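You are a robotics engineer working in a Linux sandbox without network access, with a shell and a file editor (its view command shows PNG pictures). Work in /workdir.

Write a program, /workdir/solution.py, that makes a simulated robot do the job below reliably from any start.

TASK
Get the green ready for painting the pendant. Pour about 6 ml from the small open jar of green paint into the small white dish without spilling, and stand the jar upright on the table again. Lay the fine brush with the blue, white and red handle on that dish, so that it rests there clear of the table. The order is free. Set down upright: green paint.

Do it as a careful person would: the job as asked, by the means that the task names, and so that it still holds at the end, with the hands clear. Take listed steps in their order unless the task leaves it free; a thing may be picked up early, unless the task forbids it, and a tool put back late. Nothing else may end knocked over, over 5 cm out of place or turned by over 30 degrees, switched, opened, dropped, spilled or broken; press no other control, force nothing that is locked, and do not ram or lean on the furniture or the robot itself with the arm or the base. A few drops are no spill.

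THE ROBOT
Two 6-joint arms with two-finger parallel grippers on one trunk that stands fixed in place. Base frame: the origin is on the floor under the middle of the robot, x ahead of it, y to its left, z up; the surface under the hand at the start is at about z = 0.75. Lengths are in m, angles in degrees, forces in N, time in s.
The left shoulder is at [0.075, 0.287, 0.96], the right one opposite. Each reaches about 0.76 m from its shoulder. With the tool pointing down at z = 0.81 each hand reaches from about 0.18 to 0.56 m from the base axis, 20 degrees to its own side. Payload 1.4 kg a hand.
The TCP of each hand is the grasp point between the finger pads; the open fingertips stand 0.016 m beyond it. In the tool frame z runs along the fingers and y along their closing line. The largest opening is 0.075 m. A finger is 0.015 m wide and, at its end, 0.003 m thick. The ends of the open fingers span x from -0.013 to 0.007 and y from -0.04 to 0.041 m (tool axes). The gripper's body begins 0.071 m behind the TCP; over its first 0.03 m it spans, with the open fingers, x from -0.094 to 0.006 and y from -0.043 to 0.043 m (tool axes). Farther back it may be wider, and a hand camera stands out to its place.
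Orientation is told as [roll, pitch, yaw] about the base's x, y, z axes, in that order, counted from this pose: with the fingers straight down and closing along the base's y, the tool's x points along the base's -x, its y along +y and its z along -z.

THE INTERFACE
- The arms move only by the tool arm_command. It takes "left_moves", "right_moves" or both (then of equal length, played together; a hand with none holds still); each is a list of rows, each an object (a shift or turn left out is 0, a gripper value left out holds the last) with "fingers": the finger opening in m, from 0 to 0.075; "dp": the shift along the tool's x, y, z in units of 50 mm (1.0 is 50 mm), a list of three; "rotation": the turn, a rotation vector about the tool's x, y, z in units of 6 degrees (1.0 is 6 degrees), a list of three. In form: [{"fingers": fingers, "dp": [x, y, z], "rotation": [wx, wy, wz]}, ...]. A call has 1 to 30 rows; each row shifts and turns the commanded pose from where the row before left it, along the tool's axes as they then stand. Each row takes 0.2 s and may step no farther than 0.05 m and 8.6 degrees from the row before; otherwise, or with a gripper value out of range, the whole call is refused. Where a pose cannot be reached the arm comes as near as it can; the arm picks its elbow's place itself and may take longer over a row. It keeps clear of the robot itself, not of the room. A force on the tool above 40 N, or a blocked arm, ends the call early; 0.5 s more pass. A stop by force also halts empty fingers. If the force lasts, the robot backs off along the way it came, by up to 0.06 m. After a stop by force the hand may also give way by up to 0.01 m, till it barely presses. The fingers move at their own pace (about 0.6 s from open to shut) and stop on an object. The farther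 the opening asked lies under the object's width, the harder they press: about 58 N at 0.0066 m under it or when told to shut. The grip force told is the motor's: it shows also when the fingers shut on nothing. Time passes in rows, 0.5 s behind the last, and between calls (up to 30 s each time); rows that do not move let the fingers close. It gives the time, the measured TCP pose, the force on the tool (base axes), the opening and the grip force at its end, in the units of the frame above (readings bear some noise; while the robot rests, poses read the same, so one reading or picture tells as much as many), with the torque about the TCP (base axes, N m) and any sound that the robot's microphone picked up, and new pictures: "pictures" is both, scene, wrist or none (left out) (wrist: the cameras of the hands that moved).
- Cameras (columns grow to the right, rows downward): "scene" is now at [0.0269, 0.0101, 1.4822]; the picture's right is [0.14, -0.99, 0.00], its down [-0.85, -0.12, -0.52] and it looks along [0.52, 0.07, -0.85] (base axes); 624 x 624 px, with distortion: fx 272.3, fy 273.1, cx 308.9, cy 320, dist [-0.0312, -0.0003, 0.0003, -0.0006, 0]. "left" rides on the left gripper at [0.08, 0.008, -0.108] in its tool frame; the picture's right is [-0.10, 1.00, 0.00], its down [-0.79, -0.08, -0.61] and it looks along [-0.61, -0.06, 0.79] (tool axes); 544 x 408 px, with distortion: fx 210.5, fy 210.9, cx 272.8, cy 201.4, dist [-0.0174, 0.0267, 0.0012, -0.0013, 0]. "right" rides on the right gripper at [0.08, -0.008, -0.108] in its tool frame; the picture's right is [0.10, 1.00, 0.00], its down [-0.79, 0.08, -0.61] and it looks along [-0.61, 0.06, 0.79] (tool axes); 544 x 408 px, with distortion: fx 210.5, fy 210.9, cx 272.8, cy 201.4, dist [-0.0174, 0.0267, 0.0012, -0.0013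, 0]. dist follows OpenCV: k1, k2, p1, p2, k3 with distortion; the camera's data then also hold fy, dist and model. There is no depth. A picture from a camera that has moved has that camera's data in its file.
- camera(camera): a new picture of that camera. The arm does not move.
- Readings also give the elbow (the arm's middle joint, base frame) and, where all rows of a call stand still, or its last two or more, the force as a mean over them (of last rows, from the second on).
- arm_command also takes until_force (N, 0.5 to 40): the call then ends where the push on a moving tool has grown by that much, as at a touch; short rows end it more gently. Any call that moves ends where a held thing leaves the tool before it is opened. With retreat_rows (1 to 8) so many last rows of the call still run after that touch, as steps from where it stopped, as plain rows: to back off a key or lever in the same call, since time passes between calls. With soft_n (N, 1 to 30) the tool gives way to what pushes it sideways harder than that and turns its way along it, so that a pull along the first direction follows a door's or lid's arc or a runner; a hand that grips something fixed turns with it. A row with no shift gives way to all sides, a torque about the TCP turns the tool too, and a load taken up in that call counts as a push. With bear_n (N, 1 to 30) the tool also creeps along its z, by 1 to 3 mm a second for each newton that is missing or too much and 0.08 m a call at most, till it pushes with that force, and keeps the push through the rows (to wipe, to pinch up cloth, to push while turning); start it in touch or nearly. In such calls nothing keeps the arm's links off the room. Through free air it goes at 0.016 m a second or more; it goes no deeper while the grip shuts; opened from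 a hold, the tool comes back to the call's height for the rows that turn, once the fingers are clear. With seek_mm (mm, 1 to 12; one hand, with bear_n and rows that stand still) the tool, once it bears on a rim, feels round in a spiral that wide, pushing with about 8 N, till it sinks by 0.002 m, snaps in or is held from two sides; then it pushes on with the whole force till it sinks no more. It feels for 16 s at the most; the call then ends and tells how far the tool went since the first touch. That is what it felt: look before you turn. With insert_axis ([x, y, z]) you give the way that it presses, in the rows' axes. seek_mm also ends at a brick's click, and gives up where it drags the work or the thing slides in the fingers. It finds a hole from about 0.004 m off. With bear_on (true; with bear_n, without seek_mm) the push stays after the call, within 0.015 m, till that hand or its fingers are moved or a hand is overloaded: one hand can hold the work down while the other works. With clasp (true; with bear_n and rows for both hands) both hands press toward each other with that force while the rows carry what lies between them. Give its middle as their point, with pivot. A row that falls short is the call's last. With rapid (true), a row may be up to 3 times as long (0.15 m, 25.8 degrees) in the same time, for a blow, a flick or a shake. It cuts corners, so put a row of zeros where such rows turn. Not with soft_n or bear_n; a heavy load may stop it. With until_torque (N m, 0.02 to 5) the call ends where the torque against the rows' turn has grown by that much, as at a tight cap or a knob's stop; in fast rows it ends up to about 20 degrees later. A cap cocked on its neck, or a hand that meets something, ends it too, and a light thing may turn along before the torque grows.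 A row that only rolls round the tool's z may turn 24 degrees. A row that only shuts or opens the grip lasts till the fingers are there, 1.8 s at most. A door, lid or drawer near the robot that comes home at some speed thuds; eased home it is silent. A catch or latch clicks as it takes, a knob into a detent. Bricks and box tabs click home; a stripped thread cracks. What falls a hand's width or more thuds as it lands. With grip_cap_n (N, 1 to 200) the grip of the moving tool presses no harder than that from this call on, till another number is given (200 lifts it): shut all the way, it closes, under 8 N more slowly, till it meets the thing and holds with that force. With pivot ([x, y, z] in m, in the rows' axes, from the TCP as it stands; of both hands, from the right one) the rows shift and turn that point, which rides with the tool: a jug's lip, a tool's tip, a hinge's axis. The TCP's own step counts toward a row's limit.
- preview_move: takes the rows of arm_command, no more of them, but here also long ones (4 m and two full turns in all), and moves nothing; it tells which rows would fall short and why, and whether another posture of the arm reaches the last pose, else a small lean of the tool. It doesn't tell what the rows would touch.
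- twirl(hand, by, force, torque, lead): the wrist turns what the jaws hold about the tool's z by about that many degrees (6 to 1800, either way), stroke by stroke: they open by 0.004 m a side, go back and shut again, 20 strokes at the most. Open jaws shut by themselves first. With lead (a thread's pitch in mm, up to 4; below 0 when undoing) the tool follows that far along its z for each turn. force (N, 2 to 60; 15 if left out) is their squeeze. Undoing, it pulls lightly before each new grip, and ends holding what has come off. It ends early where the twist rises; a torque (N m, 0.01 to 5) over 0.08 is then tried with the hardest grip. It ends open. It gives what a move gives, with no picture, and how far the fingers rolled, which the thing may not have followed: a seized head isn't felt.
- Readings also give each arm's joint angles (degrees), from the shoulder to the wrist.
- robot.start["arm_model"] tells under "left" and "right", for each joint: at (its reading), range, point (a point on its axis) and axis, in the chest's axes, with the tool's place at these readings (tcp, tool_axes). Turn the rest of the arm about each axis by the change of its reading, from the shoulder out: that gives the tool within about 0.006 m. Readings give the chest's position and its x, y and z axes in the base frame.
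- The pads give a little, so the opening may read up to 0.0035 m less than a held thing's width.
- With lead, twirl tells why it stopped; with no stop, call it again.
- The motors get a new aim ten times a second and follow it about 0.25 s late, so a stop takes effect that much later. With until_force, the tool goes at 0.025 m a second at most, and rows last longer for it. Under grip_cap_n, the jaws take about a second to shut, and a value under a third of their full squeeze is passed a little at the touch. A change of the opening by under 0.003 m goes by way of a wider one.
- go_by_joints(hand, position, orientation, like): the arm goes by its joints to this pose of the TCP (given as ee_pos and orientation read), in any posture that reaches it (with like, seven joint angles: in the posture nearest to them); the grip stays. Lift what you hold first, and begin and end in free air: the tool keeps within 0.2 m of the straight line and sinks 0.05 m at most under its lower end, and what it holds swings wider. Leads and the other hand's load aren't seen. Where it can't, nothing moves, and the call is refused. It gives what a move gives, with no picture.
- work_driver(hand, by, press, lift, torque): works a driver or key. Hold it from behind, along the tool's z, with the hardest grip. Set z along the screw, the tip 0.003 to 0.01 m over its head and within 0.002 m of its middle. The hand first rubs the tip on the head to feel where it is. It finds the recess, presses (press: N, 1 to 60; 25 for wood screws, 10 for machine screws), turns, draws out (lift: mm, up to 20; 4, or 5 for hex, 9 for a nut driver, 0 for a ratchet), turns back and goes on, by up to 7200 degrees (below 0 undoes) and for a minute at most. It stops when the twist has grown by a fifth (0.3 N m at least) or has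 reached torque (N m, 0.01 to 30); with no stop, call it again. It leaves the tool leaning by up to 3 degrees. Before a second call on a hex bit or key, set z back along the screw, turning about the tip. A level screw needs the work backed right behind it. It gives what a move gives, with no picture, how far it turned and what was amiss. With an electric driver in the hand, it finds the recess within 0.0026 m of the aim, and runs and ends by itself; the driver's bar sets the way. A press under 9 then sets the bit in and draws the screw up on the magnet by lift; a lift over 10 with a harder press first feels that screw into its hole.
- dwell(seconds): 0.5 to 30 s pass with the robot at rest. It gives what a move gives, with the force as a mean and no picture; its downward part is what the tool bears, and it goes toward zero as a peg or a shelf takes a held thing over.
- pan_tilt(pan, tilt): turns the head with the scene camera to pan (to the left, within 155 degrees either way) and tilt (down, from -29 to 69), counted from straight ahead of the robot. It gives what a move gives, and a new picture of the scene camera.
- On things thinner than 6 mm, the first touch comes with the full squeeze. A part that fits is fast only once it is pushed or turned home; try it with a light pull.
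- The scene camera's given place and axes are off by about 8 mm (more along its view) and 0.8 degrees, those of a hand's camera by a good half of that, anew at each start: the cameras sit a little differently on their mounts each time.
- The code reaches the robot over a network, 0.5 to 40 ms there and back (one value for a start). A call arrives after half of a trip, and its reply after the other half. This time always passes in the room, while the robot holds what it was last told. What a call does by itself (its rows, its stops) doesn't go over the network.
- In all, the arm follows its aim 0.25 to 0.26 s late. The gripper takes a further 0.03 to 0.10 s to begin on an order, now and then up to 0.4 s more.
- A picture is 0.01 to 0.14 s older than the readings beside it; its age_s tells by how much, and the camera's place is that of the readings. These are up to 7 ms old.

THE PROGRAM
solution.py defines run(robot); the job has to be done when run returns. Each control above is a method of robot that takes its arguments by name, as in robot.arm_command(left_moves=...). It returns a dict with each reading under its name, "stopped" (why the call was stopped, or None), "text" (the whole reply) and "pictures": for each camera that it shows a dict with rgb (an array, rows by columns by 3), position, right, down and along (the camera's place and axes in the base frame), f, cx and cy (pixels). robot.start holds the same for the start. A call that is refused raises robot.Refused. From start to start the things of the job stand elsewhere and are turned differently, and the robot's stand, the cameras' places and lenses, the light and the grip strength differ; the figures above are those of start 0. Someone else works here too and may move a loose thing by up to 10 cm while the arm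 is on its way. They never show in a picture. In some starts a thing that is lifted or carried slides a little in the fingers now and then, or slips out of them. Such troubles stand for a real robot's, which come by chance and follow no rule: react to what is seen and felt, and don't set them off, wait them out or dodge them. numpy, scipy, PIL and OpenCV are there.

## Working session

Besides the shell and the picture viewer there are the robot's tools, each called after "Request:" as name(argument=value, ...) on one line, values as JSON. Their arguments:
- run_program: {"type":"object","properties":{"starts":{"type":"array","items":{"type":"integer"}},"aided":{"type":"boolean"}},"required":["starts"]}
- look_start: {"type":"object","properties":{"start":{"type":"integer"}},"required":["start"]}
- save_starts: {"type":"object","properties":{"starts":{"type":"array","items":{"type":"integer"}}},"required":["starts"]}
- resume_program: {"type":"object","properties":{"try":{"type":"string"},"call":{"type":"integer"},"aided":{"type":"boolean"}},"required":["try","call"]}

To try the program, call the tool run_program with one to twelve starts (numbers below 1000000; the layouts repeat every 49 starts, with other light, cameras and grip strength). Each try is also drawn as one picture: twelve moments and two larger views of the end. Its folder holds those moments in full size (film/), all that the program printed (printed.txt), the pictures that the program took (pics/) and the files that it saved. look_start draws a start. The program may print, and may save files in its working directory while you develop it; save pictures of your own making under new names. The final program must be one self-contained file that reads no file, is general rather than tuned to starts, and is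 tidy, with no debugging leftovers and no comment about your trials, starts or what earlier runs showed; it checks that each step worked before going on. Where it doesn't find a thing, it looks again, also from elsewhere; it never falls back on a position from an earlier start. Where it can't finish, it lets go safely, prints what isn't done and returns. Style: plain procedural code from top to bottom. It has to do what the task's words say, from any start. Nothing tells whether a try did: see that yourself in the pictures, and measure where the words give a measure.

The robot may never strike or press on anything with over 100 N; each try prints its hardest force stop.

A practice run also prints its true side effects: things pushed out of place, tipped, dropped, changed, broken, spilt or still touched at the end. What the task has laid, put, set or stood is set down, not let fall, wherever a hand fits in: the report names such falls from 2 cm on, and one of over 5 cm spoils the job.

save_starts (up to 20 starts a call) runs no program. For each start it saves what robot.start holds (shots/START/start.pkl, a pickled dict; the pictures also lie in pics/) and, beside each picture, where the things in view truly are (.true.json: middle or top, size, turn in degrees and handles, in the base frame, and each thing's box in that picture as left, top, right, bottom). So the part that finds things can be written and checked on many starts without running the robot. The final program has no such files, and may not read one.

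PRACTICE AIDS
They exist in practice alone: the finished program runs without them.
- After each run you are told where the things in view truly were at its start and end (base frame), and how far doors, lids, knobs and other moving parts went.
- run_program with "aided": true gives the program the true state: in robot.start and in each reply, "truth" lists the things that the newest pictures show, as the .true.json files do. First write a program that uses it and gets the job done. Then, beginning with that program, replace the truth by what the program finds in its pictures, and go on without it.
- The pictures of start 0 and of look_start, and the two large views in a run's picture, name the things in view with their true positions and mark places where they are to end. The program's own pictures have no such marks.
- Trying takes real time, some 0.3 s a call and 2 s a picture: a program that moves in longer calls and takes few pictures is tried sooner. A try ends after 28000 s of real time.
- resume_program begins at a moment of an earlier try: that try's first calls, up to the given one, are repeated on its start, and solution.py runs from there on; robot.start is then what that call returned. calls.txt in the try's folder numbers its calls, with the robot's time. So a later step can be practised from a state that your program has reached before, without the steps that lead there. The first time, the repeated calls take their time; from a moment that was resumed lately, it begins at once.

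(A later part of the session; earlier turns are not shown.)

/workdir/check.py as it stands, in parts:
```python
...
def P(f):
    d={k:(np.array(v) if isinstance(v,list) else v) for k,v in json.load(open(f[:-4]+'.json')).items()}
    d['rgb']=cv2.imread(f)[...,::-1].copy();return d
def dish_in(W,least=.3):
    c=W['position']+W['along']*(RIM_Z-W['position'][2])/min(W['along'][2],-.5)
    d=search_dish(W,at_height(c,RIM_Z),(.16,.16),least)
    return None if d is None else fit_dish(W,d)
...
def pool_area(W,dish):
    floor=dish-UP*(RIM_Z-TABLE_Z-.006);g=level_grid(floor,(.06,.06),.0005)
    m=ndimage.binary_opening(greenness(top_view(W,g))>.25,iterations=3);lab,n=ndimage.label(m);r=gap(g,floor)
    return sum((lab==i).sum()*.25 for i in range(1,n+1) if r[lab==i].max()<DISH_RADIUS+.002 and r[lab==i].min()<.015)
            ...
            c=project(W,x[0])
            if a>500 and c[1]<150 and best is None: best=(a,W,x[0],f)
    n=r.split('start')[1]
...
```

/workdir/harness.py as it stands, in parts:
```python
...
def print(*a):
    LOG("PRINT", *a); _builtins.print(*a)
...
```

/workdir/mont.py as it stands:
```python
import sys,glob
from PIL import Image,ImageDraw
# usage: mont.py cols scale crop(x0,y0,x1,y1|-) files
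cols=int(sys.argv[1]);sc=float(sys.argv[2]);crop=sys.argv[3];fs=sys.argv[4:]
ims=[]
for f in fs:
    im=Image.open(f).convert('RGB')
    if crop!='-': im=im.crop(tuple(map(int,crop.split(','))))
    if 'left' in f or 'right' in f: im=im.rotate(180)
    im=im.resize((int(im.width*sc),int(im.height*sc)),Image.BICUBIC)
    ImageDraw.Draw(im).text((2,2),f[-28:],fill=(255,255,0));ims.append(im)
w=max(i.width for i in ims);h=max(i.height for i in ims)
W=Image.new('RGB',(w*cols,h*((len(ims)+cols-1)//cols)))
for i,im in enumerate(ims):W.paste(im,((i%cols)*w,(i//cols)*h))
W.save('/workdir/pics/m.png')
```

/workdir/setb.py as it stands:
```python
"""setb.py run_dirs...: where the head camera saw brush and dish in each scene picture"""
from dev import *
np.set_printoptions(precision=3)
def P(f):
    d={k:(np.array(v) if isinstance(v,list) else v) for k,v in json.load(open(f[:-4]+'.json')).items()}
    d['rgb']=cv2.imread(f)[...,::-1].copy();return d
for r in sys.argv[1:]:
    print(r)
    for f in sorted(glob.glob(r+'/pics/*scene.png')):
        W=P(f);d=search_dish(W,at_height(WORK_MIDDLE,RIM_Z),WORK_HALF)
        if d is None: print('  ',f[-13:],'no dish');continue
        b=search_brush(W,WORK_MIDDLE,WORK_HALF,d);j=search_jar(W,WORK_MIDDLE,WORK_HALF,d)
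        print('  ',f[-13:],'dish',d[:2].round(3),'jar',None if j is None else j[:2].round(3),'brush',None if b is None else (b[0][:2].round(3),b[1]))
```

View /workdir/pics/m.png

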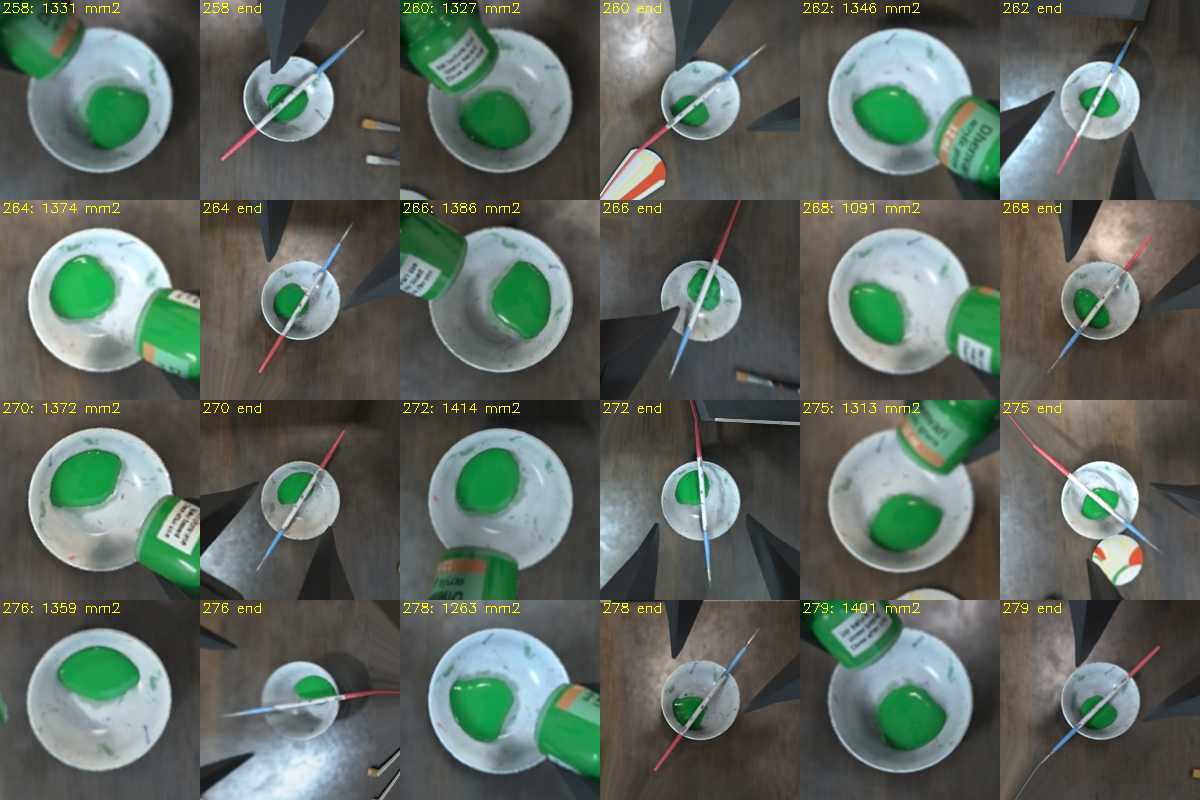

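```bash
cd /workdir && sed -i 's/if a>500 and c\[1\]<150 and best is None: best=(a,W,x\[0\],f)/if a>500 and c[1]<150 and (best is None or int(f.split("\/")[-1][:3])-int(best[3].split("\/")[-1][:3])<13): best=(a,W,x[0],f)/' check.py && python check.py 062 | grep "^268"
```

```text
268 1091.25 /091_left.png | dwells 4
```

Request:
run_program(starts=[280,282,283,284,286,288,289,290,291,292,342,385], aided=false)

```text
start 280: the program ran to its end; ended at 207 s after 214 calls; force stops 0; side effects: none; picture: runs/063_start280/film.png
truly, at the start (base frame, m): green paint jar middle [0.547, -0.083, 0.768], turned 78.0 degrees; mixing dish middle [0.41, 0.106, 0.763], turned -169.0 degrees; work table top [0.815, 0.0, 0.75], turned -90.0 degrees; fine paint brush middle [0.313, -0.084, 0.753], turned -66.0 degrees; flat paint brush middle [0.555, 0.335, 0.754], turned -98.0 degrees; resin brush middle [0.588, 0.335, 0.753], turned -94.0 degrees; sponge middle [0.58, -0.5, 0.766]; wooden liner brush middle [0.565, -0.345, 0.753], turned 103.0 degrees; half-painted pendant middle [0.6, -0.001, 0.751], turned -90.0 degrees; cotton bud middle [0.635, -0.36, 0.752], turned 70.0 degrees
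truly, at the end (base frame, m): green paint jar middle [0.553, -0.085, 0.768], turned 78.0 degrees; mixing dish middle [0.41, 0.106, 0.763], turned -169.0 degrees; work table top [0.815, 0.0, 0.75], turned -90.0 degrees; fine paint brush middle [0.414, 0.098, 0.778], turned -46.0 degrees; flat paint brush middle [0.555, 0.335, 0.754], turned -98.0 degrees; sponge middle [0.58, -0.5, 0.766]; wooden liner brush middle [0.565, -0.345, 0.753], turned 103.0 degrees; pencil middle [0.53, 0.62, 0.754], turned -86.0 degrees; resin brush middle [0.588, 0.335, 0.753], turned -94.0 degrees; yellow pendant middle [0.63, 0.56, 0.805], turned -90.0 degrees; banding wheel middle [0.63, 0.56, 0.798], turned to -0.0 degrees (shut 0.0, open 360.0); banding wheel base middle [0.63, 0.56, 0.768], turned -90.0 degrees; cotton bud middle [0.635, -0.36, 0.752], turned 70.0 degrees; cotton bud middle [0.658, -0.385, 0.752], turned 81.0 degrees; necklace middle [0.672, -0.462, 0.752], turned -90.0 degrees; blue paint jar lid middle [0.675, -0.275, 0.785], turned -80.0 degrees
truly, parts that move: banding wheel turns from 0 (shut) to 360 (open) degrees: -0 at the start, -0 to -0 on the way, -0 at the end
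Setback: the brush is not where it was expected

start 282: the program ran to its end; ended at 257 s after 320 calls; force stops 0; side effects: none; picture: runs/063_start282/film.png
truly, at the start (base frame, m): green paint jar middle [0.553, 0.028, 0.768], turned 98.0 degrees; mixing dish middle [0.257, 0.117, 0.763], turned 175.0 degrees; work table top [0.715, 0.0, 0.75], turned -90.0 degrees; fine paint brush middle [0.24, -0.191, 0.753], turned 46.0 degrees; half-painted pendant middle [0.5, -0.001, 0.751], turned -90.0 degrees; flat paint brush middle [0.455, 0.335, 0.754], turned -98.0 degrees; green paint jar lid middle [0.552, -0.097, 0.755], turned -90.0 degrees; resin brush middle [0.488, 0.335, 0.753], turned -94.0 degrees; wooden liner brush middle [0.465, -0.345, 0.753], turned 103.0 degrees; blue paint jar lid middle [0.575, -0.275, 0.785], turned -80.0 degrees; blue paint jar middle [0.575, -0.275, 0.768], turned -80.0 degrees
truly, at the end (base frame, m): green paint jar middle [0.581, 0.034, 0.768], turned 95.0 degrees; mixing dish middle [0.257, 0.117, 0.763], turned 175.0 degrees; work table top [0.715, 0.0, 0.75], turned -90.0 degrees; fine paint brush middle [0.259, 0.115, 0.778], turned -21.0 degrees; sponge middle [0.48, -0.5, 0.766]; wooden liner brush middle [0.465, -0.345, 0.753], turned 103.0 degrees; flat paint brush middle [0.455, 0.335, 0.754], turned -98.0 degrees; yellow pendant middle [0.53, 0.56, 0.805], turned -90.0 degrees; banding wheel middle [0.53, 0.56, 0.798], turned to -0.0 degrees (shut 0.0, open 360.0); resin brush middle [0.488, 0.335, 0.753], turned -94.0 degrees; cotton bud middle [0.535, -0.36, 0.752], turned 70.0 degrees; pencil middle [0.43, 0.62, 0.754], turned -86.0 degrees; banding wheel base middle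 [0.53, 0.56, 0.768], turned -90.0 degrees; cotton bud middle [0.558, -0.385, 0.752], turned 81.0 degrees; necklace middle [0.572, -0.462, 0.752], turned -90.0 degrees; blue paint jar lid middle [0.575, -0.275, 0.785], turned -80.0 degrees
truly, parts that move: banding wheel turns from 0 (shut) to 360 (open) degrees: -0 at the start, -0 to -0 on the way, -0 at the end
Setback: the jar has left the fingers

start 283: the program ran to its end; ended at 210 s after 250 calls; force stops 0; side effects: none; picture: runs/063_start283/film.png
truly, at the start (base frame, m): green paint jar middle [0.593, -0.175, 0.768], turned -44.0 degrees; mixing dish middle [0.326, 0.074, 0.763], turned 138.0 degrees; work table top [0.665, -0.05, 0.75], turned -90.0 degrees; fine paint brush middle [0.218, -0.12, 0.753], turned 102.0 degrees; wooden liner brush middle [0.415, -0.395, 0.753], turned 103.0 degrees; sponge middle [0.43, -0.55, 0.766]; flat paint brush middle [0.405, 0.285, 0.754], turned -98.0 degrees; resin brush middle [0.438, 0.285, 0.753], turned -94.0 degrees; cotton bud middle [0.485, -0.41, 0.752], turned 70.0 degrees; half-painted pendant middle [0.45, -0.051, 0.751], turned -90.0 degrees; cotton bud middle [0.508, -0.435, 0.752], turned 81.0 degrees; necklace middle [0.522, -0.512, 0.752], turned -90.0 degrees; blue paint jar lid middle [0.525, -0.325, 0.785], turned -80.0 degrees; blue paint jar middle [0.525, -0.325, 0.768], turned -80.0 degrees; water glass middle [0.6, -0.415, 0.787], turned -90.0 degrees; yellow paint jar lid middle [0.655, 0.078, 0.785], turned -68.0 degrees
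truly, at the end (base frame, m): green paint jar middle [0.602, -0.171, 0.768], turned -44.0 degrees; mixing dish middle [0.326, 0.074, 0.763], turned 139.0 degrees; work table top [0.665, -0.05, 0.75], turned -90.0 degrees; fine paint brush middle [0.329, 0.079, 0.778], turned 113.0 degrees; yellow pendant middle [0.48, 0.51, 0.805], turned -90.0 degrees; banding wheel middle [0.48, 0.51, 0.798], turned to -0.0 degrees (shut 0.0, open 360.0); wooden liner brush middle [0.415, -0.395, 0.753], turned 103.0 degrees; sponge middle [0.43, -0.55, 0.766]; pencil middle [0.38, 0.57, 0.754], turned -86.0 degrees; cotton bud middle [0.485, -0.41, 0.752], turned 70.0 degrees; banding wheel base middle [0.48, 0.51, 0.768], turned -90.0 degrees; cotton bud middle [0.508, -0.435, 0.752], turned 81.0 degrees; blue paint jar lid middle [0.525, -0.325, 0.785], turned -80.0 degrees; flat paint brush middle [0.405, 0.285, 0.754], turned -98.0 degrees; resin brush middle [0.438, 0.285, 0.753], turned -94.0 degrees; necklace middle [0.522, -0.512, 0.752], turned -90.0 degrees
truly, parts that move: banding wheel turns from 0 (shut) to 360 (open) degrees: -0 at the start, -0 to -0 on the way, -0 at the end

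start 284: the program ran to its end; ended at 355 s after 666 calls; force stops 0; side effects: jar green tipped; spilled 4 ml or g; jar green was dropped, not set down; something was spilt; picture: runs/063_start284/film.png
truly, at the start (base frame, m): green paint jar middle [0.661, -0.118, 0.768], turned -111.0 degrees; mixing dish middle [0.577, 0.096, 0.763], turned 129.0 degrees; work table top [0.765, 0.0, 0.75], turned -90.0 degrees; fine paint brush middle [0.44, -0.043, 0.753], turned -73.0 degrees; half-painted pendant middle [0.55, -0.002, 0.751], turned -90.0 degrees; green paint jar lid middle [0.602, -0.097, 0.755], turned -90.0 degrees; wooden liner brush middle [0.515, -0.345, 0.753], turned 103.0 degrees; flat paint brush middle [0.505, 0.335, 0.754], turned -98.0 degrees; cotton bud middle [0.585, -0.36, 0.752], turned 70.0 degrees
truly, at the end (base frame, m): green paint jar middle [0.608, 0.01, 0.764], turned 123.0 degrees; mixing dish middle [0.576, 0.096, 0.763], turned 126.0 degrees; work table top [0.765, 0.0, 0.75], turned -90.0 degrees; fine paint brush middle [0.581, 0.089, 0.778], turned -62.0 degrees; flat paint brush middle [0.505, 0.335, 0.754], turned -98.0 degrees; sponge middle [0.53, -0.5, 0.766]; resin brush middle [0.538, 0.335, 0.753], turned -94.0 degrees; wooden liner brush middle [0.515, -0.345, 0.753], turned 103.0 degrees; yellow pendant middle [0.58, 0.56, 0.805], turned -90.0 degrees; banding wheel middle [0.58, 0.56, 0.798], turned to -0.0 degrees (shut 0.0, open 360.0); pencil middle [0.48, 0.62, 0.754], turned -86.0 degrees; banding wheel base middle [0.58, 0.56, 0.768], turned -90.0 degrees; cotton bud middle [0.585, -0.36, 0.752], turned 70.0 degrees; cotton bud middle [0.608, -0.385, 0.752], turned 81.0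 degrees; necklace middle [0.622, -0.462, 0.752], turned -90.0 degrees; blue paint jar lid middle [0.625, -0.275, 0.785], turned -80.0 degrees
truly, parts that move: banding wheel turns from 0 (shut) to 360 (open) degrees: -0 at the start, -0 to -0 on the way, -0 at the end
Setback: the jar has left the fingers
Setback: the jar is not standing where it was expected
Setback: the jar is not standing where it was expected
Setback: the jar is not standing where it was expected
Setback: the jar is not standing where it was expected
Setback: the jar is not standing where it was expected
Setback: the jar is not standing where it was expected
Not done: pouring the paint
Setback: the jar is not standing where it was expected
Setback: the jar is not standing where it was expected
Setback: the jar is not standing where it was expected
Setback: the jar is not standing where it was expected
Setback: the jar is not standing where it was expected
Setback: the jar is not standing where it was expected
Setback: the jar is not standing where it was expected
Not done: standing the jar upright

start 286: the program ran to its end; ended at 214 s after 239 calls; force stops 0; side effects: none; picture: runs/063_start286/film.png
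truly, at the start (base frame, m): green paint jar middle [0.588, -0.238, 0.768], turned -20.0 degrees; mixing dish middle [0.423, 0.087, 0.763], turned 164.0 degrees; work table top [0.765, -0.05, 0.75], turned -90.0 degrees; fine paint brush middle [0.443, -0.092, 0.753], turned 134.0 degrees; flat paint brush middle [0.505, 0.285, 0.754], turned -98.0 degrees; wooden liner brush middle [0.515, -0.395, 0.753], turned 103.0 degrees; sponge middle [0.53, -0.55, 0.766]; resin brush middle [0.538, 0.285, 0.753], turned -94.0 degrees; half-painted pendant middle [0.55, -0.052, 0.751], turned -90.0 degrees; cotton bud middle [0.585, -0.41, 0.752], turned 70.0 degrees; cotton bud middle [0.608, -0.435, 0.752], turned 81.0 degrees; necklace middle [0.622, -0.512, 0.752], turned -90.0 degrees; blue paint jar lid middle [0.625, -0.325, 0.785], turned -80.0 degrees; blue paint jar middle [0.625, -0.325, 0.768], turned -80.0 degrees
truly, at the end (base frame, m): green paint jar middle [0.589, -0.233, 0.768], turned -21.0 degrees; mixing dish middle [0.422, 0.087, 0.763], turned 161.0 degrees; work table top [0.765, -0.05, 0.75], turned -90.0 degrees; fine paint brush middle [0.421, 0.095, 0.778], turned 150.0 degrees; wooden liner brush middle [0.515, -0.395, 0.753], turned 103.0 degrees; yellow pendant middle [0.58, 0.51, 0.805], turned -90.0 degrees; pencil middle [0.48, 0.57, 0.754], turned -86.0 degrees; banding wheel middle [0.58, 0.51, 0.798], turned to -0.0 degrees (shut 0.0, open 360.0); sponge middle [0.53, -0.55, 0.766]; flat paint brush middle [0.505, 0.285, 0.754], turned -98.0 degrees; banding wheel base middle [0.58, 0.51, 0.768], turned -90.0 degrees; cotton bud middle [0.585, -0.41, 0.752], turned 70.0 degrees; resin brush middle [0.538, 0.285, 0.753], turned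 -94.0 degrees; cotton bud middle [0.608, -0.435, 0.752], turned 81.0 degrees; blue paint jar lid middle [0.625, -0.325, 0.785], turned -80.0 degrees; necklace middle [0.622, -0.512, 0.752], turned -90.0 degrees
truly, parts that move: banding wheel turns from 0 (shut) to 360 (open) degrees: -0 at the start, -0 to -0 on the way, -0 at the end

start 288: the program ran to its end; ended at 220 s after 286 calls; force stops 0; side effects: none; picture: runs/063_start288/film.png
truly, at the start (base frame, m): green paint jar middle [0.632, -0.057, 0.768], turned 84.0 degrees; mixing dish middle [0.465, 0.178, 0.763], turned 116.0 degrees; work table top [0.715, 0.0, 0.75], turned -90.0 degrees; fine paint brush middle [0.309, -0.161, 0.753], turned -63.0 degrees; sponge middle [0.48, -0.5, 0.766]; wooden liner brush middle [0.465, -0.345, 0.753], turned 103.0 degrees; flat paint brush middle [0.455, 0.335, 0.754], turned -98.0 degrees; half-painted pendant middle [0.5, -0.001, 0.751], turned -90.0 degrees; resin brush middle [0.488, 0.335, 0.753], turned -94.0 degrees; cotton bud middle [0.535, -0.36, 0.752], turned 70.0 degrees; cotton bud middle [0.558, -0.385, 0.752], turned 81.0 degrees; necklace middle [0.572, -0.462, 0.752], turned -90.0 degrees; blue paint jar lid middle [0.575, -0.275, 0.785], turned -80.0 degrees; blue paint jar middle [0.575, -0.275, 0.768], turned -80.0 degrees; water glass middle [0.65, -0.365, 0.787], turned -90.0 degrees; green paint jar lid middle [0.552, -0.097, 0.755], turned -90.0 degrees
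truly, at the end (base frame, m): green paint jar middle [0.642, -0.058, 0.768], turned 84.0 degrees; mixing dish middle [0.465, 0.175, 0.763], turned 125.0 degrees; work table top [0.715, 0.0, 0.75], turned -90.0 degrees; fine paint brush middle [0.465, 0.177, 0.778], turned -33.0 degrees; sponge middle [0.48, -0.5, 0.766]; flat paint brush middle [0.455, 0.335, 0.754], turned -98.0 degrees; yellow pendant middle [0.53, 0.56, 0.805], turned -90.0 degrees; wooden liner brush middle [0.465, -0.345, 0.753], turned 103.0 degrees; banding wheel middle [0.53, 0.56, 0.798], turned to -0.0 degrees (shut 0.0, open 360.0); resin brush middle [0.488, 0.335, 0.753], turned -94.0 degrees; pencil middle [0.43, 0.62, 0.754], turned -86.0 degrees; banding wheel base middle [0.53, 0.56, 0.768], turned -90.0 degrees; cotton bud middle [0.535, -0.36, 0.752], turned 70.0 degrees; cotton bud middle [0.558, -0.385, 0.752], turned 81.0 degrees; necklace middle [0.572, -0.462, 0.752], turned -90.0 degrees; blue paint jar lid middle [0.575, -0.275, 0.785], turned -80.0 degrees
truly, parts that move: banding wheel turns from 0 (shut) to 360 (open) degrees: -0 at the start, -0 to -0 on the way, -0 at the end
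Setback: the brush is not where it was expected

start 289: the program ran to its end; ended at 266 s after 261 calls; force stops 0; side effects: none; picture: runs/063_start289/film.png
truly, at the start (base frame, m): green paint jar middle [0.479, -0.064, 0.768], turned -137.0 degrees; mixing dish middle [0.341, 0.113, 0.763], turned 1.0 degrees; work table top [0.765, 0.0, 0.75], turned -90.0 degrees; fine paint brush middle [0.368, -0.154, 0.753], turned -9.0 degrees; flat paint brush middle [0.505, 0.335, 0.754], turned -98.0 degrees; resin brush middle [0.538, 0.335, 0.753], turned -94.0 degrees; half-painted pendant middle [0.55, -0.002, 0.751], turned -90.0 degrees; green paint jar lid middle [0.602, -0.097, 0.755], turned -90.0 degrees; wooden liner brush middle [0.515, -0.345, 0.753], turned 103.0 degrees; blue paint jar lid middle [0.625, -0.275, 0.785], turned -80.0 degrees; blue paint jar middle [0.625, -0.275, 0.768], turned -80.0 degrees; cotton bud middle [0.585, -0.36, 0.752], turned 70.0 degrees
truly, at the end (base frame, m): green paint jar middle [0.475, 0.017, 0.768], turned -91.0 degrees; mixing dish middle [0.341, 0.113, 0.763], turned 1.0 degrees; work table top [0.765, 0.0, 0.75], turned -90.0 degrees; fine paint brush middle [0.341, 0.115, 0.778], turned -28.0 degrees; flat paint brush middle [0.505, 0.335, 0.754], turned -98.0 degrees; sponge middle [0.53, -0.5, 0.766]; resin brush middle [0.538, 0.335, 0.753], turned -94.0 degrees; yellow pendant middle [0.58, 0.56, 0.805], turned -90.0 degrees; wooden liner brush middle [0.515, -0.345, 0.753], turned 103.0 degrees; banding wheel middle [0.58, 0.56, 0.798], turned to -0.0 degrees (shut 0.0, open 360.0); pencil middle [0.48, 0.62, 0.754], turned -86.0 degrees; banding wheel base middle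 [0.58, 0.56, 0.768], turned -90.0 degrees; cotton bud middle [0.585, -0.36, 0.752], turned 70.0 degrees; cotton bud middle [0.608, -0.385, 0.752], turned 81.0 degrees; necklace middle [0.622, -0.462, 0.752], turned -90.0 degrees; blue paint jar lid middle [0.625, -0.275, 0.785], turned -80.0 degrees
truly, parts that move: banding wheel turns from 0 (shut) to 360 (open) degrees: -0 at the start, -0 to -0 on the way, -0 at the end
Setback: the jar has slid in the fingers
Setback: the jar has left the fingers

start 290: the program ran to its end; ended at 182 s after 207 calls; force stops 0; side effects: none; picture: runs/063_start290/film.png
truly, at the start (base frame, m): green paint jar middle [0.436, -0.086, 0.768], turned -36.0 degrees; mixing dish middle [0.41, 0.159, 0.763], turned -142.0 degrees; work table top [0.715, 0.0, 0.75], turned -90.0 degrees; fine paint brush middle [0.227, 0.006, 0.753], turned 64.0 degrees; flat paint brush middle [0.455, 0.335, 0.754], turned -98.0 degrees; wooden liner brush middle [0.465, -0.345, 0.753], turned 103.0 degrees; sponge middle [0.48, -0.5, 0.766]; resin brush middle [0.488, 0.335, 0.753], turned -94.0 degrees; cotton bud middle [0.535, -0.36, 0.752], turned 70.0 degrees; half-painted pendant middle [0.5, -0.001, 0.751], turned -90.0 degrees; cotton bud middle [0.558, -0.385, 0.752], turned 81.0 degrees; necklace middle [0.572, -0.462, 0.752], turned -90.0 degrees; blue paint jar lid middle [0.575, -0.275, 0.785], turned -80.0 degrees; blue paint jar middle [0.575, -0.275, 0.768], turned -80.0 degrees; water glass middle [0.65, -0.365, 0.787], turned -90.0 degrees; yellow paint jar lid middle [0.705, 0.128, 0.785], turned -68.0 degrees
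truly, at the end (base frame, m): green paint jar middle [0.441, -0.088, 0.768], turned -36.0 degrees; mixing dish middle [0.41, 0.159, 0.763], turned -142.0 degrees; work table top [0.715, 0.0, 0.75], turned -90.0 degrees; fine paint brush middle [0.41, 0.183, 0.778], turned 100.0 degrees; sponge middle [0.48, -0.5, 0.766]; wooden liner brush middle [0.465, -0.345, 0.753], turned 103.0 degrees; flat paint brush middle [0.455, 0.335, 0.754], turned -98.0 degrees; yellow pendant middle [0.53, 0.56, 0.805], turned -90.0 degrees; banding wheel middle [0.53, 0.56, 0.798], turned to -0.0 degrees (shut 0.0, open 360.0); resin brush middle [0.488, 0.335, 0.753], turned -94.0 degrees; cotton bud middle [0.535, -0.36, 0.752], turned 70.0 degrees; pencil middle [0.43, 0.62, 0.754], turned -86.0 degrees; cotton bud middle [0.558, -0.385, 0.752], turned 81.0 degrees; banding wheel base middle [0.53, 0.56, 0.768], turned -90.0 degrees; necklace middle [0.572, -0.462, 0.752], turned -90.0 degrees; blue paint jar lid middle [0.575, -0.275, 0.785], turned -80.0 degrees
truly, parts that move: banding wheel turns from 0 (shut) to 360 (open) degrees: -0 at the start, -0 to -0 on the way, -0 at the end; hair dryer switch slides from 0 (shut) to 24 (open) mm: -0 at the start, -0 to -0 on the way, -0 at the end

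start 291: the program ran to its end; ended at 195 s after 216 calls; force stops 0; side effects: none; picture: runs/063_start291/film.png
truly, at the start (base frame, m): green paint jar middle [0.602, -0.109, 0.768], turned -145.0 degrees; mixing dish middle [0.447, 0.128, 0.763], turned -161.0 degrees; work table top [0.865, -0.05, 0.75], turned -90.0 degrees; fine paint brush middle [0.395, -0.038, 0.753], turned 27.0 degrees; flat paint brush middle [0.605, 0.285, 0.754], turned -98.0 degrees; wooden liner brush middle [0.615, -0.395, 0.753], turned 103.0 degrees; sponge middle [0.63, -0.55, 0.766]
truly, at the end (base frame, m): green paint jar middle [0.607, -0.114, 0.768], turned -145.0 degrees; mixing dish middle [0.447, 0.128, 0.763], turned -161.0 degrees; work table top [0.865, -0.05, 0.75], turned -90.0 degrees; fine paint brush middle [0.451, 0.122, 0.778], turned 38.0 degrees; wooden liner brush middle [0.615, -0.395, 0.753], turned 103.0 degrees; pencil middle [0.58, 0.57, 0.754], turned -86.0 degrees; sponge middle [0.63, -0.55, 0.766]; flat paint brush middle [0.605, 0.285, 0.754], turned -98.0 degrees; yellow pendant middle [0.68, 0.51, 0.805], turned -90.0 degrees; banding wheel middle [0.68, 0.51, 0.798], turned to -0.0 degrees (shut 0.0, open 360.0); resin brush middle [0.638, 0.285, 0.753], turned -94.0 degrees; cotton bud middle [0.685, -0.41, 0.752], turned 70.0 degrees; banding wheel base middle [0.68, 0.51, 0.768], turned -90.0 degrees
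truly, parts that move: banding wheel turns from 0 (shut) to 360 (open) degrees: -0 at the start, -0 to -0 on the way, -0 at the end

start 292: the program ran to its end; ended at 198 s after 200 calls; force stops 0; side effects: none; picture: runs/063_start292/film.png
truly, at the start (base frame, m): green paint jar middle [0.672, -0.046, 0.768], turned 138.0 degrees; mixing dish middle [0.348, 0.095, 0.763], turned 150.0 degrees; work table top [0.715, 0.0, 0.75], turned -90.0 degrees; fine paint brush middle [0.403, -0.162, 0.753], turned -126.0 degrees; flat paint brush middle [0.455, 0.335, 0.754], turned -98.0 degrees; sponge middle [0.48, -0.5, 0.766]; wooden liner brush middle [0.465, -0.345, 0.753], turned 103.0 degrees; resin brush middle [0.488, 0.335, 0.753], turned -94.0 degrees; half-painted pendant middle [0.5, -0.001, 0.751], turned -90.0 degrees; cotton bud middle [0.535, -0.36, 0.752], turned 70.0 degrees; cotton bud middle [0.558, -0.385, 0.752], turned 81.0 degrees; necklace middle [0.572, -0.462, 0.752], turned -90.0 degrees; blue paint jar lid middle [0.575, -0.275, 0.785], turned -80.0 degrees; blue paint jar middle [0.575, -0.275, 0.768], turned -80.0 degrees; green paint jar lid middle [0.552, -0.097, 0.755], turned -90.0 degrees
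truly, at the end (base frame, m): green paint jar middle [0.683, -0.039, 0.768], turned 139.0 degrees; mixing dish middle [0.348, 0.095, 0.763], turned 150.0 degrees; work table top [0.715, 0.0, 0.75], turned -90.0 degrees; fine paint brush middle [0.36, 0.091, 0.778], turned -35.0 degrees; sponge middle [0.48, -0.5, 0.766]; wooden liner brush middle [0.465, -0.345, 0.753], turned 103.0 degrees; flat paint brush middle [0.455, 0.335, 0.754], turned -98.0 degrees; yellow pendant middle [0.53, 0.56, 0.805], turned -90.0 degrees; banding wheel middle [0.53, 0.56, 0.798], turned to -0.0 degrees (shut 0.0, open 360.0); resin brush middle [0.488, 0.335, 0.753], turned -94.0 degrees; pencil middle [0.43, 0.62, 0.754], turned -86.0 degrees; cotton bud middle [0.535, -0.36, 0.752], turned 70.0 degrees; banding wheel base middle [0.53, 0.56, 0.768], turned -90.0 degrees; cotton bud middle [0.558, -0.385, 0.752], turned 81.0 degrees; necklace middle [0.572, -0.462, 0.752], turned -90.0 degrees; blue paint jar lid middle [0.575, -0.275, 0.785], turned -80.0 degrees
truly, parts that move: banding wheel turns from 0 (shut) to 360 (open) degrees: -0 at the start, -0 to -0 on the way, -0 at the end

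start 342: the program ran to its end; ended at 199 s after 183 calls; force stops 0; side effects: none; picture: runs/063_start342/film.png
truly, at the start (base frame, m): green paint jar middle [0.63, 0.192, 0.768], turned -102.0 degrees; mixing dish middle [0.371, -0.014, 0.763], turned -67.0 degrees; work table top [0.718, 0.294, 0.75], turned -45.0 degrees; fine paint brush middle [0.506, -0.188, 0.753], turned -28.0 degrees; flat paint brush middle [0.297, 0.347, 0.754], turned -53.0 degrees; resin brush middle [0.32, 0.37, 0.753], turned -49.0 degrees; half-painted pendant middle [0.567, 0.141, 0.751], turned -45.0 degrees; yellow paint jar lid middle [0.62, 0.377, 0.785], turned -23.0 degrees; orange paint jar lid middle [0.573, 0.437, 0.785], turned -79.0 degrees; green paint jar lid middle [0.671, 0.11, 0.755], turned -45.0 degrees
truly, at the end (base frame, m): green paint jar middle [0.636, 0.186, 0.768], turned -103.0 degrees; mixing dish middle [0.371, -0.014, 0.763], turned -67.0 degrees; work table top [0.718, 0.294, 0.75], turned -45.0 degrees; fine paint brush middle [0.376, -0.009, 0.778], turned 13.0 degrees; resin brush middle [0.32, 0.37, 0.753], turned -49.0 degrees; flat paint brush middle [0.297, 0.347, 0.754], turned -53.0 degrees; yellow pendant middle [0.191, 0.559, 0.805], turned -45.0 degrees; square pendant blank middle [0.382, 0.538, 0.752], turned -39.0 degrees; banding wheel middle [0.191, 0.559, 0.798], turned to -0.0 degrees (shut 0.0, open 360.0); brush pot middle [0.53, 0.531, 0.797], turned -45.0 degrees; banding wheel base middle [0.191, 0.559, 0.768], turned -45.0 degrees; square pendant blank middle [0.435, 0.605, 0.752], turned -54.0 degrees; orange paint jar lid middle [0.573, 0.437, 0.785], turned -79.0 degrees; round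 pendant blank middle [0.339, 0.651, 0.751], turned -30.0 degrees; orange paint jar middle [0.573, 0.437, 0.768], turned -79.0 degrees; yellow paint jar lid middle [0.62, 0.377, 0.785], turned -23.0 degrees
truly, parts that move: banding wheel turns from 0 (shut) to 360 (open) degrees: -0 at the start, -0 to -0 on the way, -0 at the end

start 385: the program ran to its end; ended at 274 s after 264 calls; force stops 0; side effects: none; picture: runs/063_start385/film.png
truly, at the start (base frame, m): green paint jar middle [0.313, -0.371, 0.768], turned 81.0 degrees; mixing dish middle [0.225, -0.134, 0.763], turned -159.0 degrees; work table top [0.541, -0.47, 0.75], turned -135.0 degrees; fine paint brush middle [0.204, -0.344, 0.753], turned 46.0 degrees; green paint jar lid middle [0.357, -0.424, 0.755], turned -135.0 degrees; blue paint jar lid middle [0.247, -0.566, 0.785], turned -125.0 degrees; half-painted pendant middle [0.388, -0.319, 0.751], turned -135.0 degrees; blue paint jar middle [0.247, -0.566, 0.768], turned -125.0 degrees; red and white earring middle [0.37, -0.545, 0.751], turned 77.0 degrees; red and green earring middle [0.362, -0.611, 0.751], turned -115.0 degrees; wooden liner brush middle [0.12, -0.537, 0.753], turned 58.0 degrees; daisy pendant middle [0.481, -0.559, 0.751], turned -160.0 degrees; white paint jar lid middle [0.585, -0.436, 0.785], turned -143.0 degrees; water glass middle [0.237, -0.682, 0.787], turned -135.0 degrees; wooden bangle middle [0.397, -0.663, 0.758], turned -135.0 degrees; white paint jar middle [0.585, -0.436, 0.768], turned -143.0 degrees
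truly, at the end (base frame, m): green paint jar middle [0.32, -0.374, 0.768], turned 75.0 degrees; mixing dish middle [0.225, -0.136, 0.763], turned -162.0 degrees; work table top [0.541, -0.47, 0.75], turned -135.0 degrees; fine paint brush middle [0.225, -0.136, 0.778], turned 54.0 degrees; green paint jar lid middle [0.357, -0.424, 0.755], turned -135.0 degrees; blue paint jar lid middle [0.247, -0.566, 0.785], turned -125.0 degrees; red and white earring middle [0.37, -0.545, 0.751], turned 77.0 degrees; half-painted pendant middle [0.388, -0.319, 0.751], turned -135.0 degrees; blue paint jar middle [0.247, -0.566, 0.768], turned -125.0 degrees; red and green earring middle [0.362, -0.611, 0.751], turned -115.0 degrees; daisy pendant middle [0.481, -0.559, 0.751], turned -160.0 degrees; white paint jar lid middle [0.585, -0.436, 0.785], turned -143.0 degrees; white paint jar middle [0.585, -0.436, 0.768], turned -143.0 degrees; wooden bangle middle [0.397, -0.663, 0.758], turned -135.0 degrees; yellow paint jar lid middle [0.624, -0.373, 0.785], turned -113.0 degrees; water glass middle [0.237, -0.682, 0.787], turned -135.0 degrees
```

```bash
cd /workdir; for r in 284 282 289; do ls runs/063_start$r/pics | grep png | head -48 | sed 's/.png//' | tr '\n' ' '; echo; done; ls runs/062_start268/pics | grep png | sed 's/.png//' | tr '\n' ' '; python setb.py runs/063_start284 | head -6; python setb.py runs/063_start282 runs/063_start289
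```

```text
000_left 000_right 000_scene 002_left 005_right 006_scene 052_right 062_right 067_right 072_right 078_right 081_right 083_right 086_right 088_right 091_right 093_right 109_right 112_scene 148_left 158_left 163_left 168_left 174_left 176_left 178_left 181_left 187_scene 223_left 228_scene 266_left 271_scene 306_left 311_scene 348_left 353_scene 388_left 393_scene 428_left 431_scene 450_left 455_scene 474_left 479_scene 498_left 503_scene 522_left 527_scene 
000_left 000_right 000_scene 002_left 005_right 006_scene 041_left 051_left 056_left 060_left 066_left 068_left 076_scene 106_left 111_left 115_left 119_left 123_left 141_left 143_left 145_left 163_left 165_scene 195_left 200_left 204_left 208_left 211_left 213_left 216_left 218_left 225_left 228_left 237_left 242_left 244_left 246_left 249_left 251_left 253_left 255_left 275_left 277_scene 299_right 306_right 308_right 330_right 332_right 
000_left 000_right 000_scene 002_left 005_right 006_scene 024_left 034_left 039_left 045_left 047_left 050_left 052_left 062_left 067_scene 080_left 085_left 089_left 092_left 097_left 100_left 106_scene 119_left 124_left 128_left 131_left 136_left 139_left 141_left 143_left 151_left 154_left 163_left 168_left 170_left 172_left 175_left 177_left 179_left 196_left 199_left 201_left 203_left 205_left 208_left 210_left 227_left 230_scene 
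000_left 000_right 000_scene 002_left 005_right 006_scene 026_left 036_left 041_left 046_left 052_left 054_left 056_left 059_left 061_left 064_left 066_left 069_left 077_left 081_left 091_left 094_left 104_left 108_left 110_left 112_left 115_left 117_left 120_left 122_left 124_left 142_left 145_scene 175_right 191_right 193_right 212_right 214_right 232_right runs/063_start284
   000_scene.png no dish
   006_scene.png dish [0.564 0.1  ] jar [ 0.652 -0.114] brush (array([ 0.429, -0.038]), 108)
   112_scene.png dish [0.564 0.1  ] jar [ 0.529 -0.081] brush (array([ 0.429, -0.038]), 108)
   187_scene.png dish [0.564 0.1  ] jar [0.592 0.036] brush (array([ 0.429, -0.038]), 108)
   228_scene.png dish [0.564 0.1  ] jar [0.592 0.036] brush (array([ 0.429, -0.038]), 108)
runs/063_start282
   000_scene.png dish [0.242 0.12 ] jar [0.547 0.036] brush (array([ 0.23 , -0.194]), 45)
   006_scene.png dish [0.24  0.116] jar [0.541 0.03 ] brush (array([ 0.227, -0.197]), 45)
   076_scene.png dish [0.24  0.116] jar [0.457 0.039] brush (array([ 0.227, -0.197]), 45)
   165_scene.png dish [0.24  0.116] jar [0.418 0.054] brush (array([ 0.227, -0.197]), 45)
   277_scene.png dish [0.242 0.116] jar [0.571 0.036] brush (array([ 0.227, -0.197]), 45)
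runs/063_start289
   000_scene.png dish [0.328 0.104] jar [ 0.469 -0.069] brush (array([ 0.359, -0.16 ]), 171)
   006_scene.png dish [0.328 0.106] jar [ 0.469 -0.069] brush (array([ 0.359, -0.158]), 171)
   067_scene.png dish [0.328 0.104] jar [0.424 0.003] brush (array([ 0.359, -0.158]), 171)
   106_scene.png dish [0.328 0.104] jar [0.394 0.027] brush (array([ 0.357, -0.157]), 171)
   230_scene.png dish [0.328 0.106] jar [0.466 0.012] brush (array([ 0.357, -0.157]), 171)
```

```bash
cd /workdir && a=runs/063_start284/pics; b=runs/063_start282/pics; c=runs/063_start289/pics; python mont.py 5 1.2 150,60,380,260 $a/168_left.png $a/174_left.png $a/176_left.png $a/178_left.png $a/181_left.png $b/060_left.png $b/066_left.png $b/068_left.png $b/123_left.png $b/141_left.png $c/045_left.png $c/050_left.png $c/052_left.png $c/097_left.png $c/100_left.png; for n in 168 174 176 178 181; do python -c "
import json;d=json.load(open('$a/${n}_left.json'));print('$n',[round(x,4) for x in d['position']],[round(x,3) for x in d['along']])"; done; grep -v preview runs/063_start284/calls.txt | awk '$1>150 && $1<175'
cat > t42.py <<'EOF'
import sys;sys.argv=['x','999']
src=open('check.py').read().split('ims=[]')[0];exec(src)
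for n in ('091','104'):
    W=P(f'runs/062_start268/pics/{n}_left.png');x=dish_in(W);print('268',n,pool_area(W,x[0]))
EOF
python t42.py
```

```text
168 [0.4606, 0.0153, 0.8073] [0.517, -0.842, -0.154]
174 [0.4544, 0.0252, 0.8267] [0.514, -0.841, -0.17]
176 [0.4533, 0.0482, 0.8367] [0.574, -0.8, -0.176]
178 [0.4506, 0.0697, 0.8396] [0.638, -0.75, -0.176]
181 [0.4491, 0.0887, 0.851] [0.702, -0.691, -0.172]
151 81.0 s arm_command
154 82.2 s arm_command
155 82.9 s arm_command
157 84.9 s arm_command
159 87.5 s arm_command
160 88.2 s arm_command
161 89.9 s arm_command
162 90.6 s arm_command
163 92.3 s arm_command
164 93.1 s arm_command
165 94.9 s arm_command
166 95.6 s arm_command
167 97.2 s arm_command
168 98.6 s arm_command
169 102.1 s arm_command
170 103.5 s arm_command
171 104.5 s pan_tilt
268 091 1091.25
268 104 1434.0
```

View /workdir/pics/m.png

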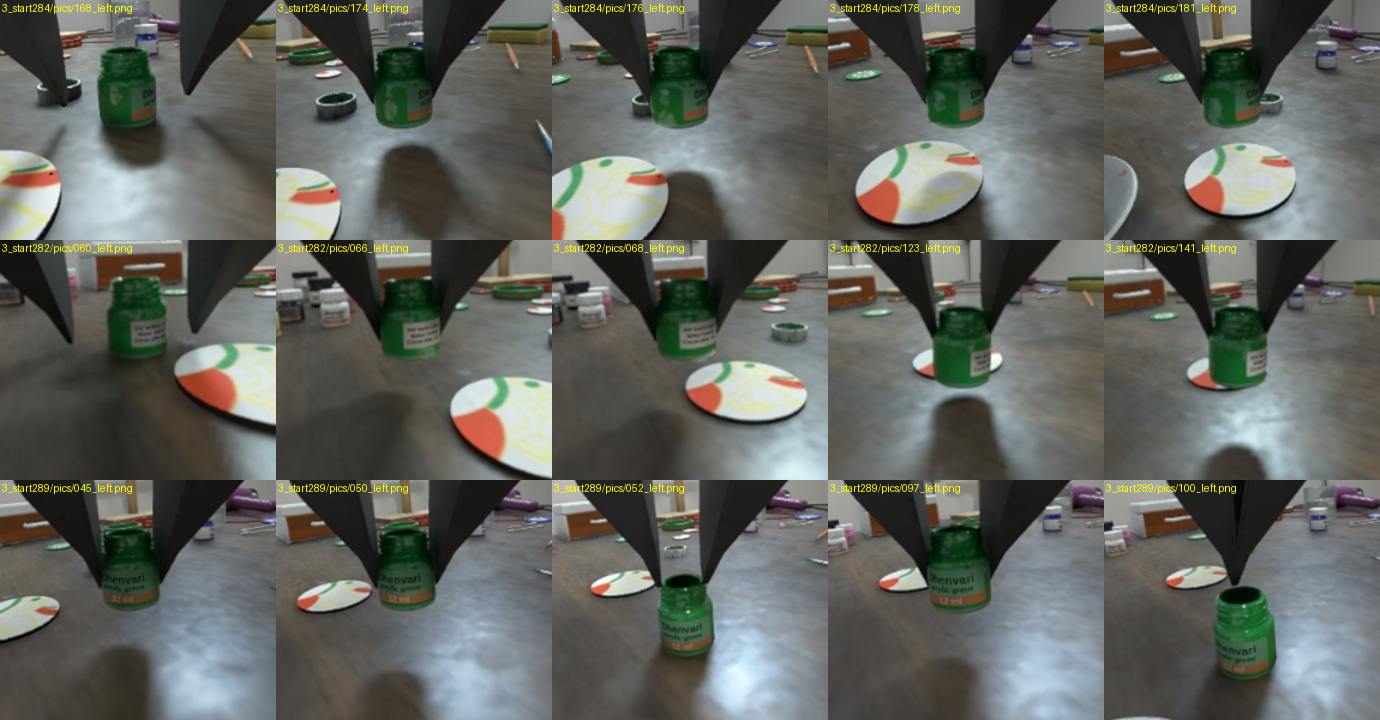

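```bash
cd /workdir && cmp solution.py old/final7.py && echo same && python check.py 063; cat check.py | head -80
```

```text
same
280 1309.5 /085_left.png | dwells 2
282 1302.75 /237_left.png | dwells 2
283 1377.25 113_right.png | dwells 2
284 no pool found
dwells 0
286 1449.75 118_right.png | dwells 2
288 1381.0 /114_left.png | dwells 2
289 1202.0 /163_left.png | dwells 2
290 1412.25 /103_left.png | dwells 2
291 1357.0 /111_left.png | dwells 2
292 1339.25 113_right.png | dwells 2
342 1369.25 /097_left.png | dwells 2
385 1368.0 146_right.png | dwells 4
"""check.py NNN: pool picture after the last pour + last hand picture for each start of an unaided run"""
from dev import *
def P(f):
    d={k:(np.array(v) if isinstance(v,list) else v) for k,v in json.load(open(f[:-4]+'.json')).items()}
    d['rgb']=cv2.imread(f)[...,::-1].copy();return d
def dish_in(W,least=.3):
    c=W['position']+W['along']*(RIM_Z-W['position'][2])/min(W['along'][2],-.5)
    d=search_dish(W,at_height(c,RIM_Z),(.16,.16),least)
    return None if d is None else fit_dish(W,d)
def crop(W,d,h,text):
    im=np.clip(top_view(W,level_grid(d,(h,h),h/100))[:200,:200],0,255).astype(np.uint8).copy()
    cv2.putText(im,text,(2,12),0,0.45,(255,255,0));return im
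def pool_area(W,dish):
    floor=dish-UP*(RIM_Z-TABLE_Z-.006);g=level_grid(floor,(.06,.06),.0005)
    m=ndimage.binary_opening(greenness(top_view(W,g))>.25,iterations=3);lab,n=ndimage.label(m);r=gap(g,floor)
    return sum((lab==i).sum()*.25 for i in range(1,n+1) if r[lab==i].max()<DISH_RADIUS+.002 and r[lab==i].min()<.015)
ims=[]
for r in sorted(glob.glob(f'runs/{sys.argv[1]}_start*')):
    fs=[f for f in sorted(glob.glob(r+'/pics/*.png')) if 'scene' not in f];best=None
    for f in fs:
        W=P(f)
        if W['along'][2]>-.6 or W['position'][2]>1.05: continue
        x=dish_in(W)
        if x and x[1]>.45:
            a=pool_area(W,x[0])
            c=project(W,x[0])
            if a>500 and c[1]<150 and (best is None or int(f.split("/")[-1][:3])-int(best[3].split("/")[-1][:3])<13): best=(a,W,x[0],f)
    n=r.split('start')[1]
    if best: ims.append(crop(best[1],best[2],.06,f'{n}: {best[0]:.0f} mm2'));print(n,best[0],best[3][-13:],end=' | ')
    else: ims.append(np.zeros((200,200,3),np.uint8));print(n,'no pool found')
    print('dwells',open(r+'/calls.txt').read().count('dwell'))
    W=P(fs[-1]);x=dish_in(W,.1);ims.append(crop(W,x[0],.11,n+' end') if x else cv2.resize(W['rgb'],(200,200)))
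tile(ims,6)
```

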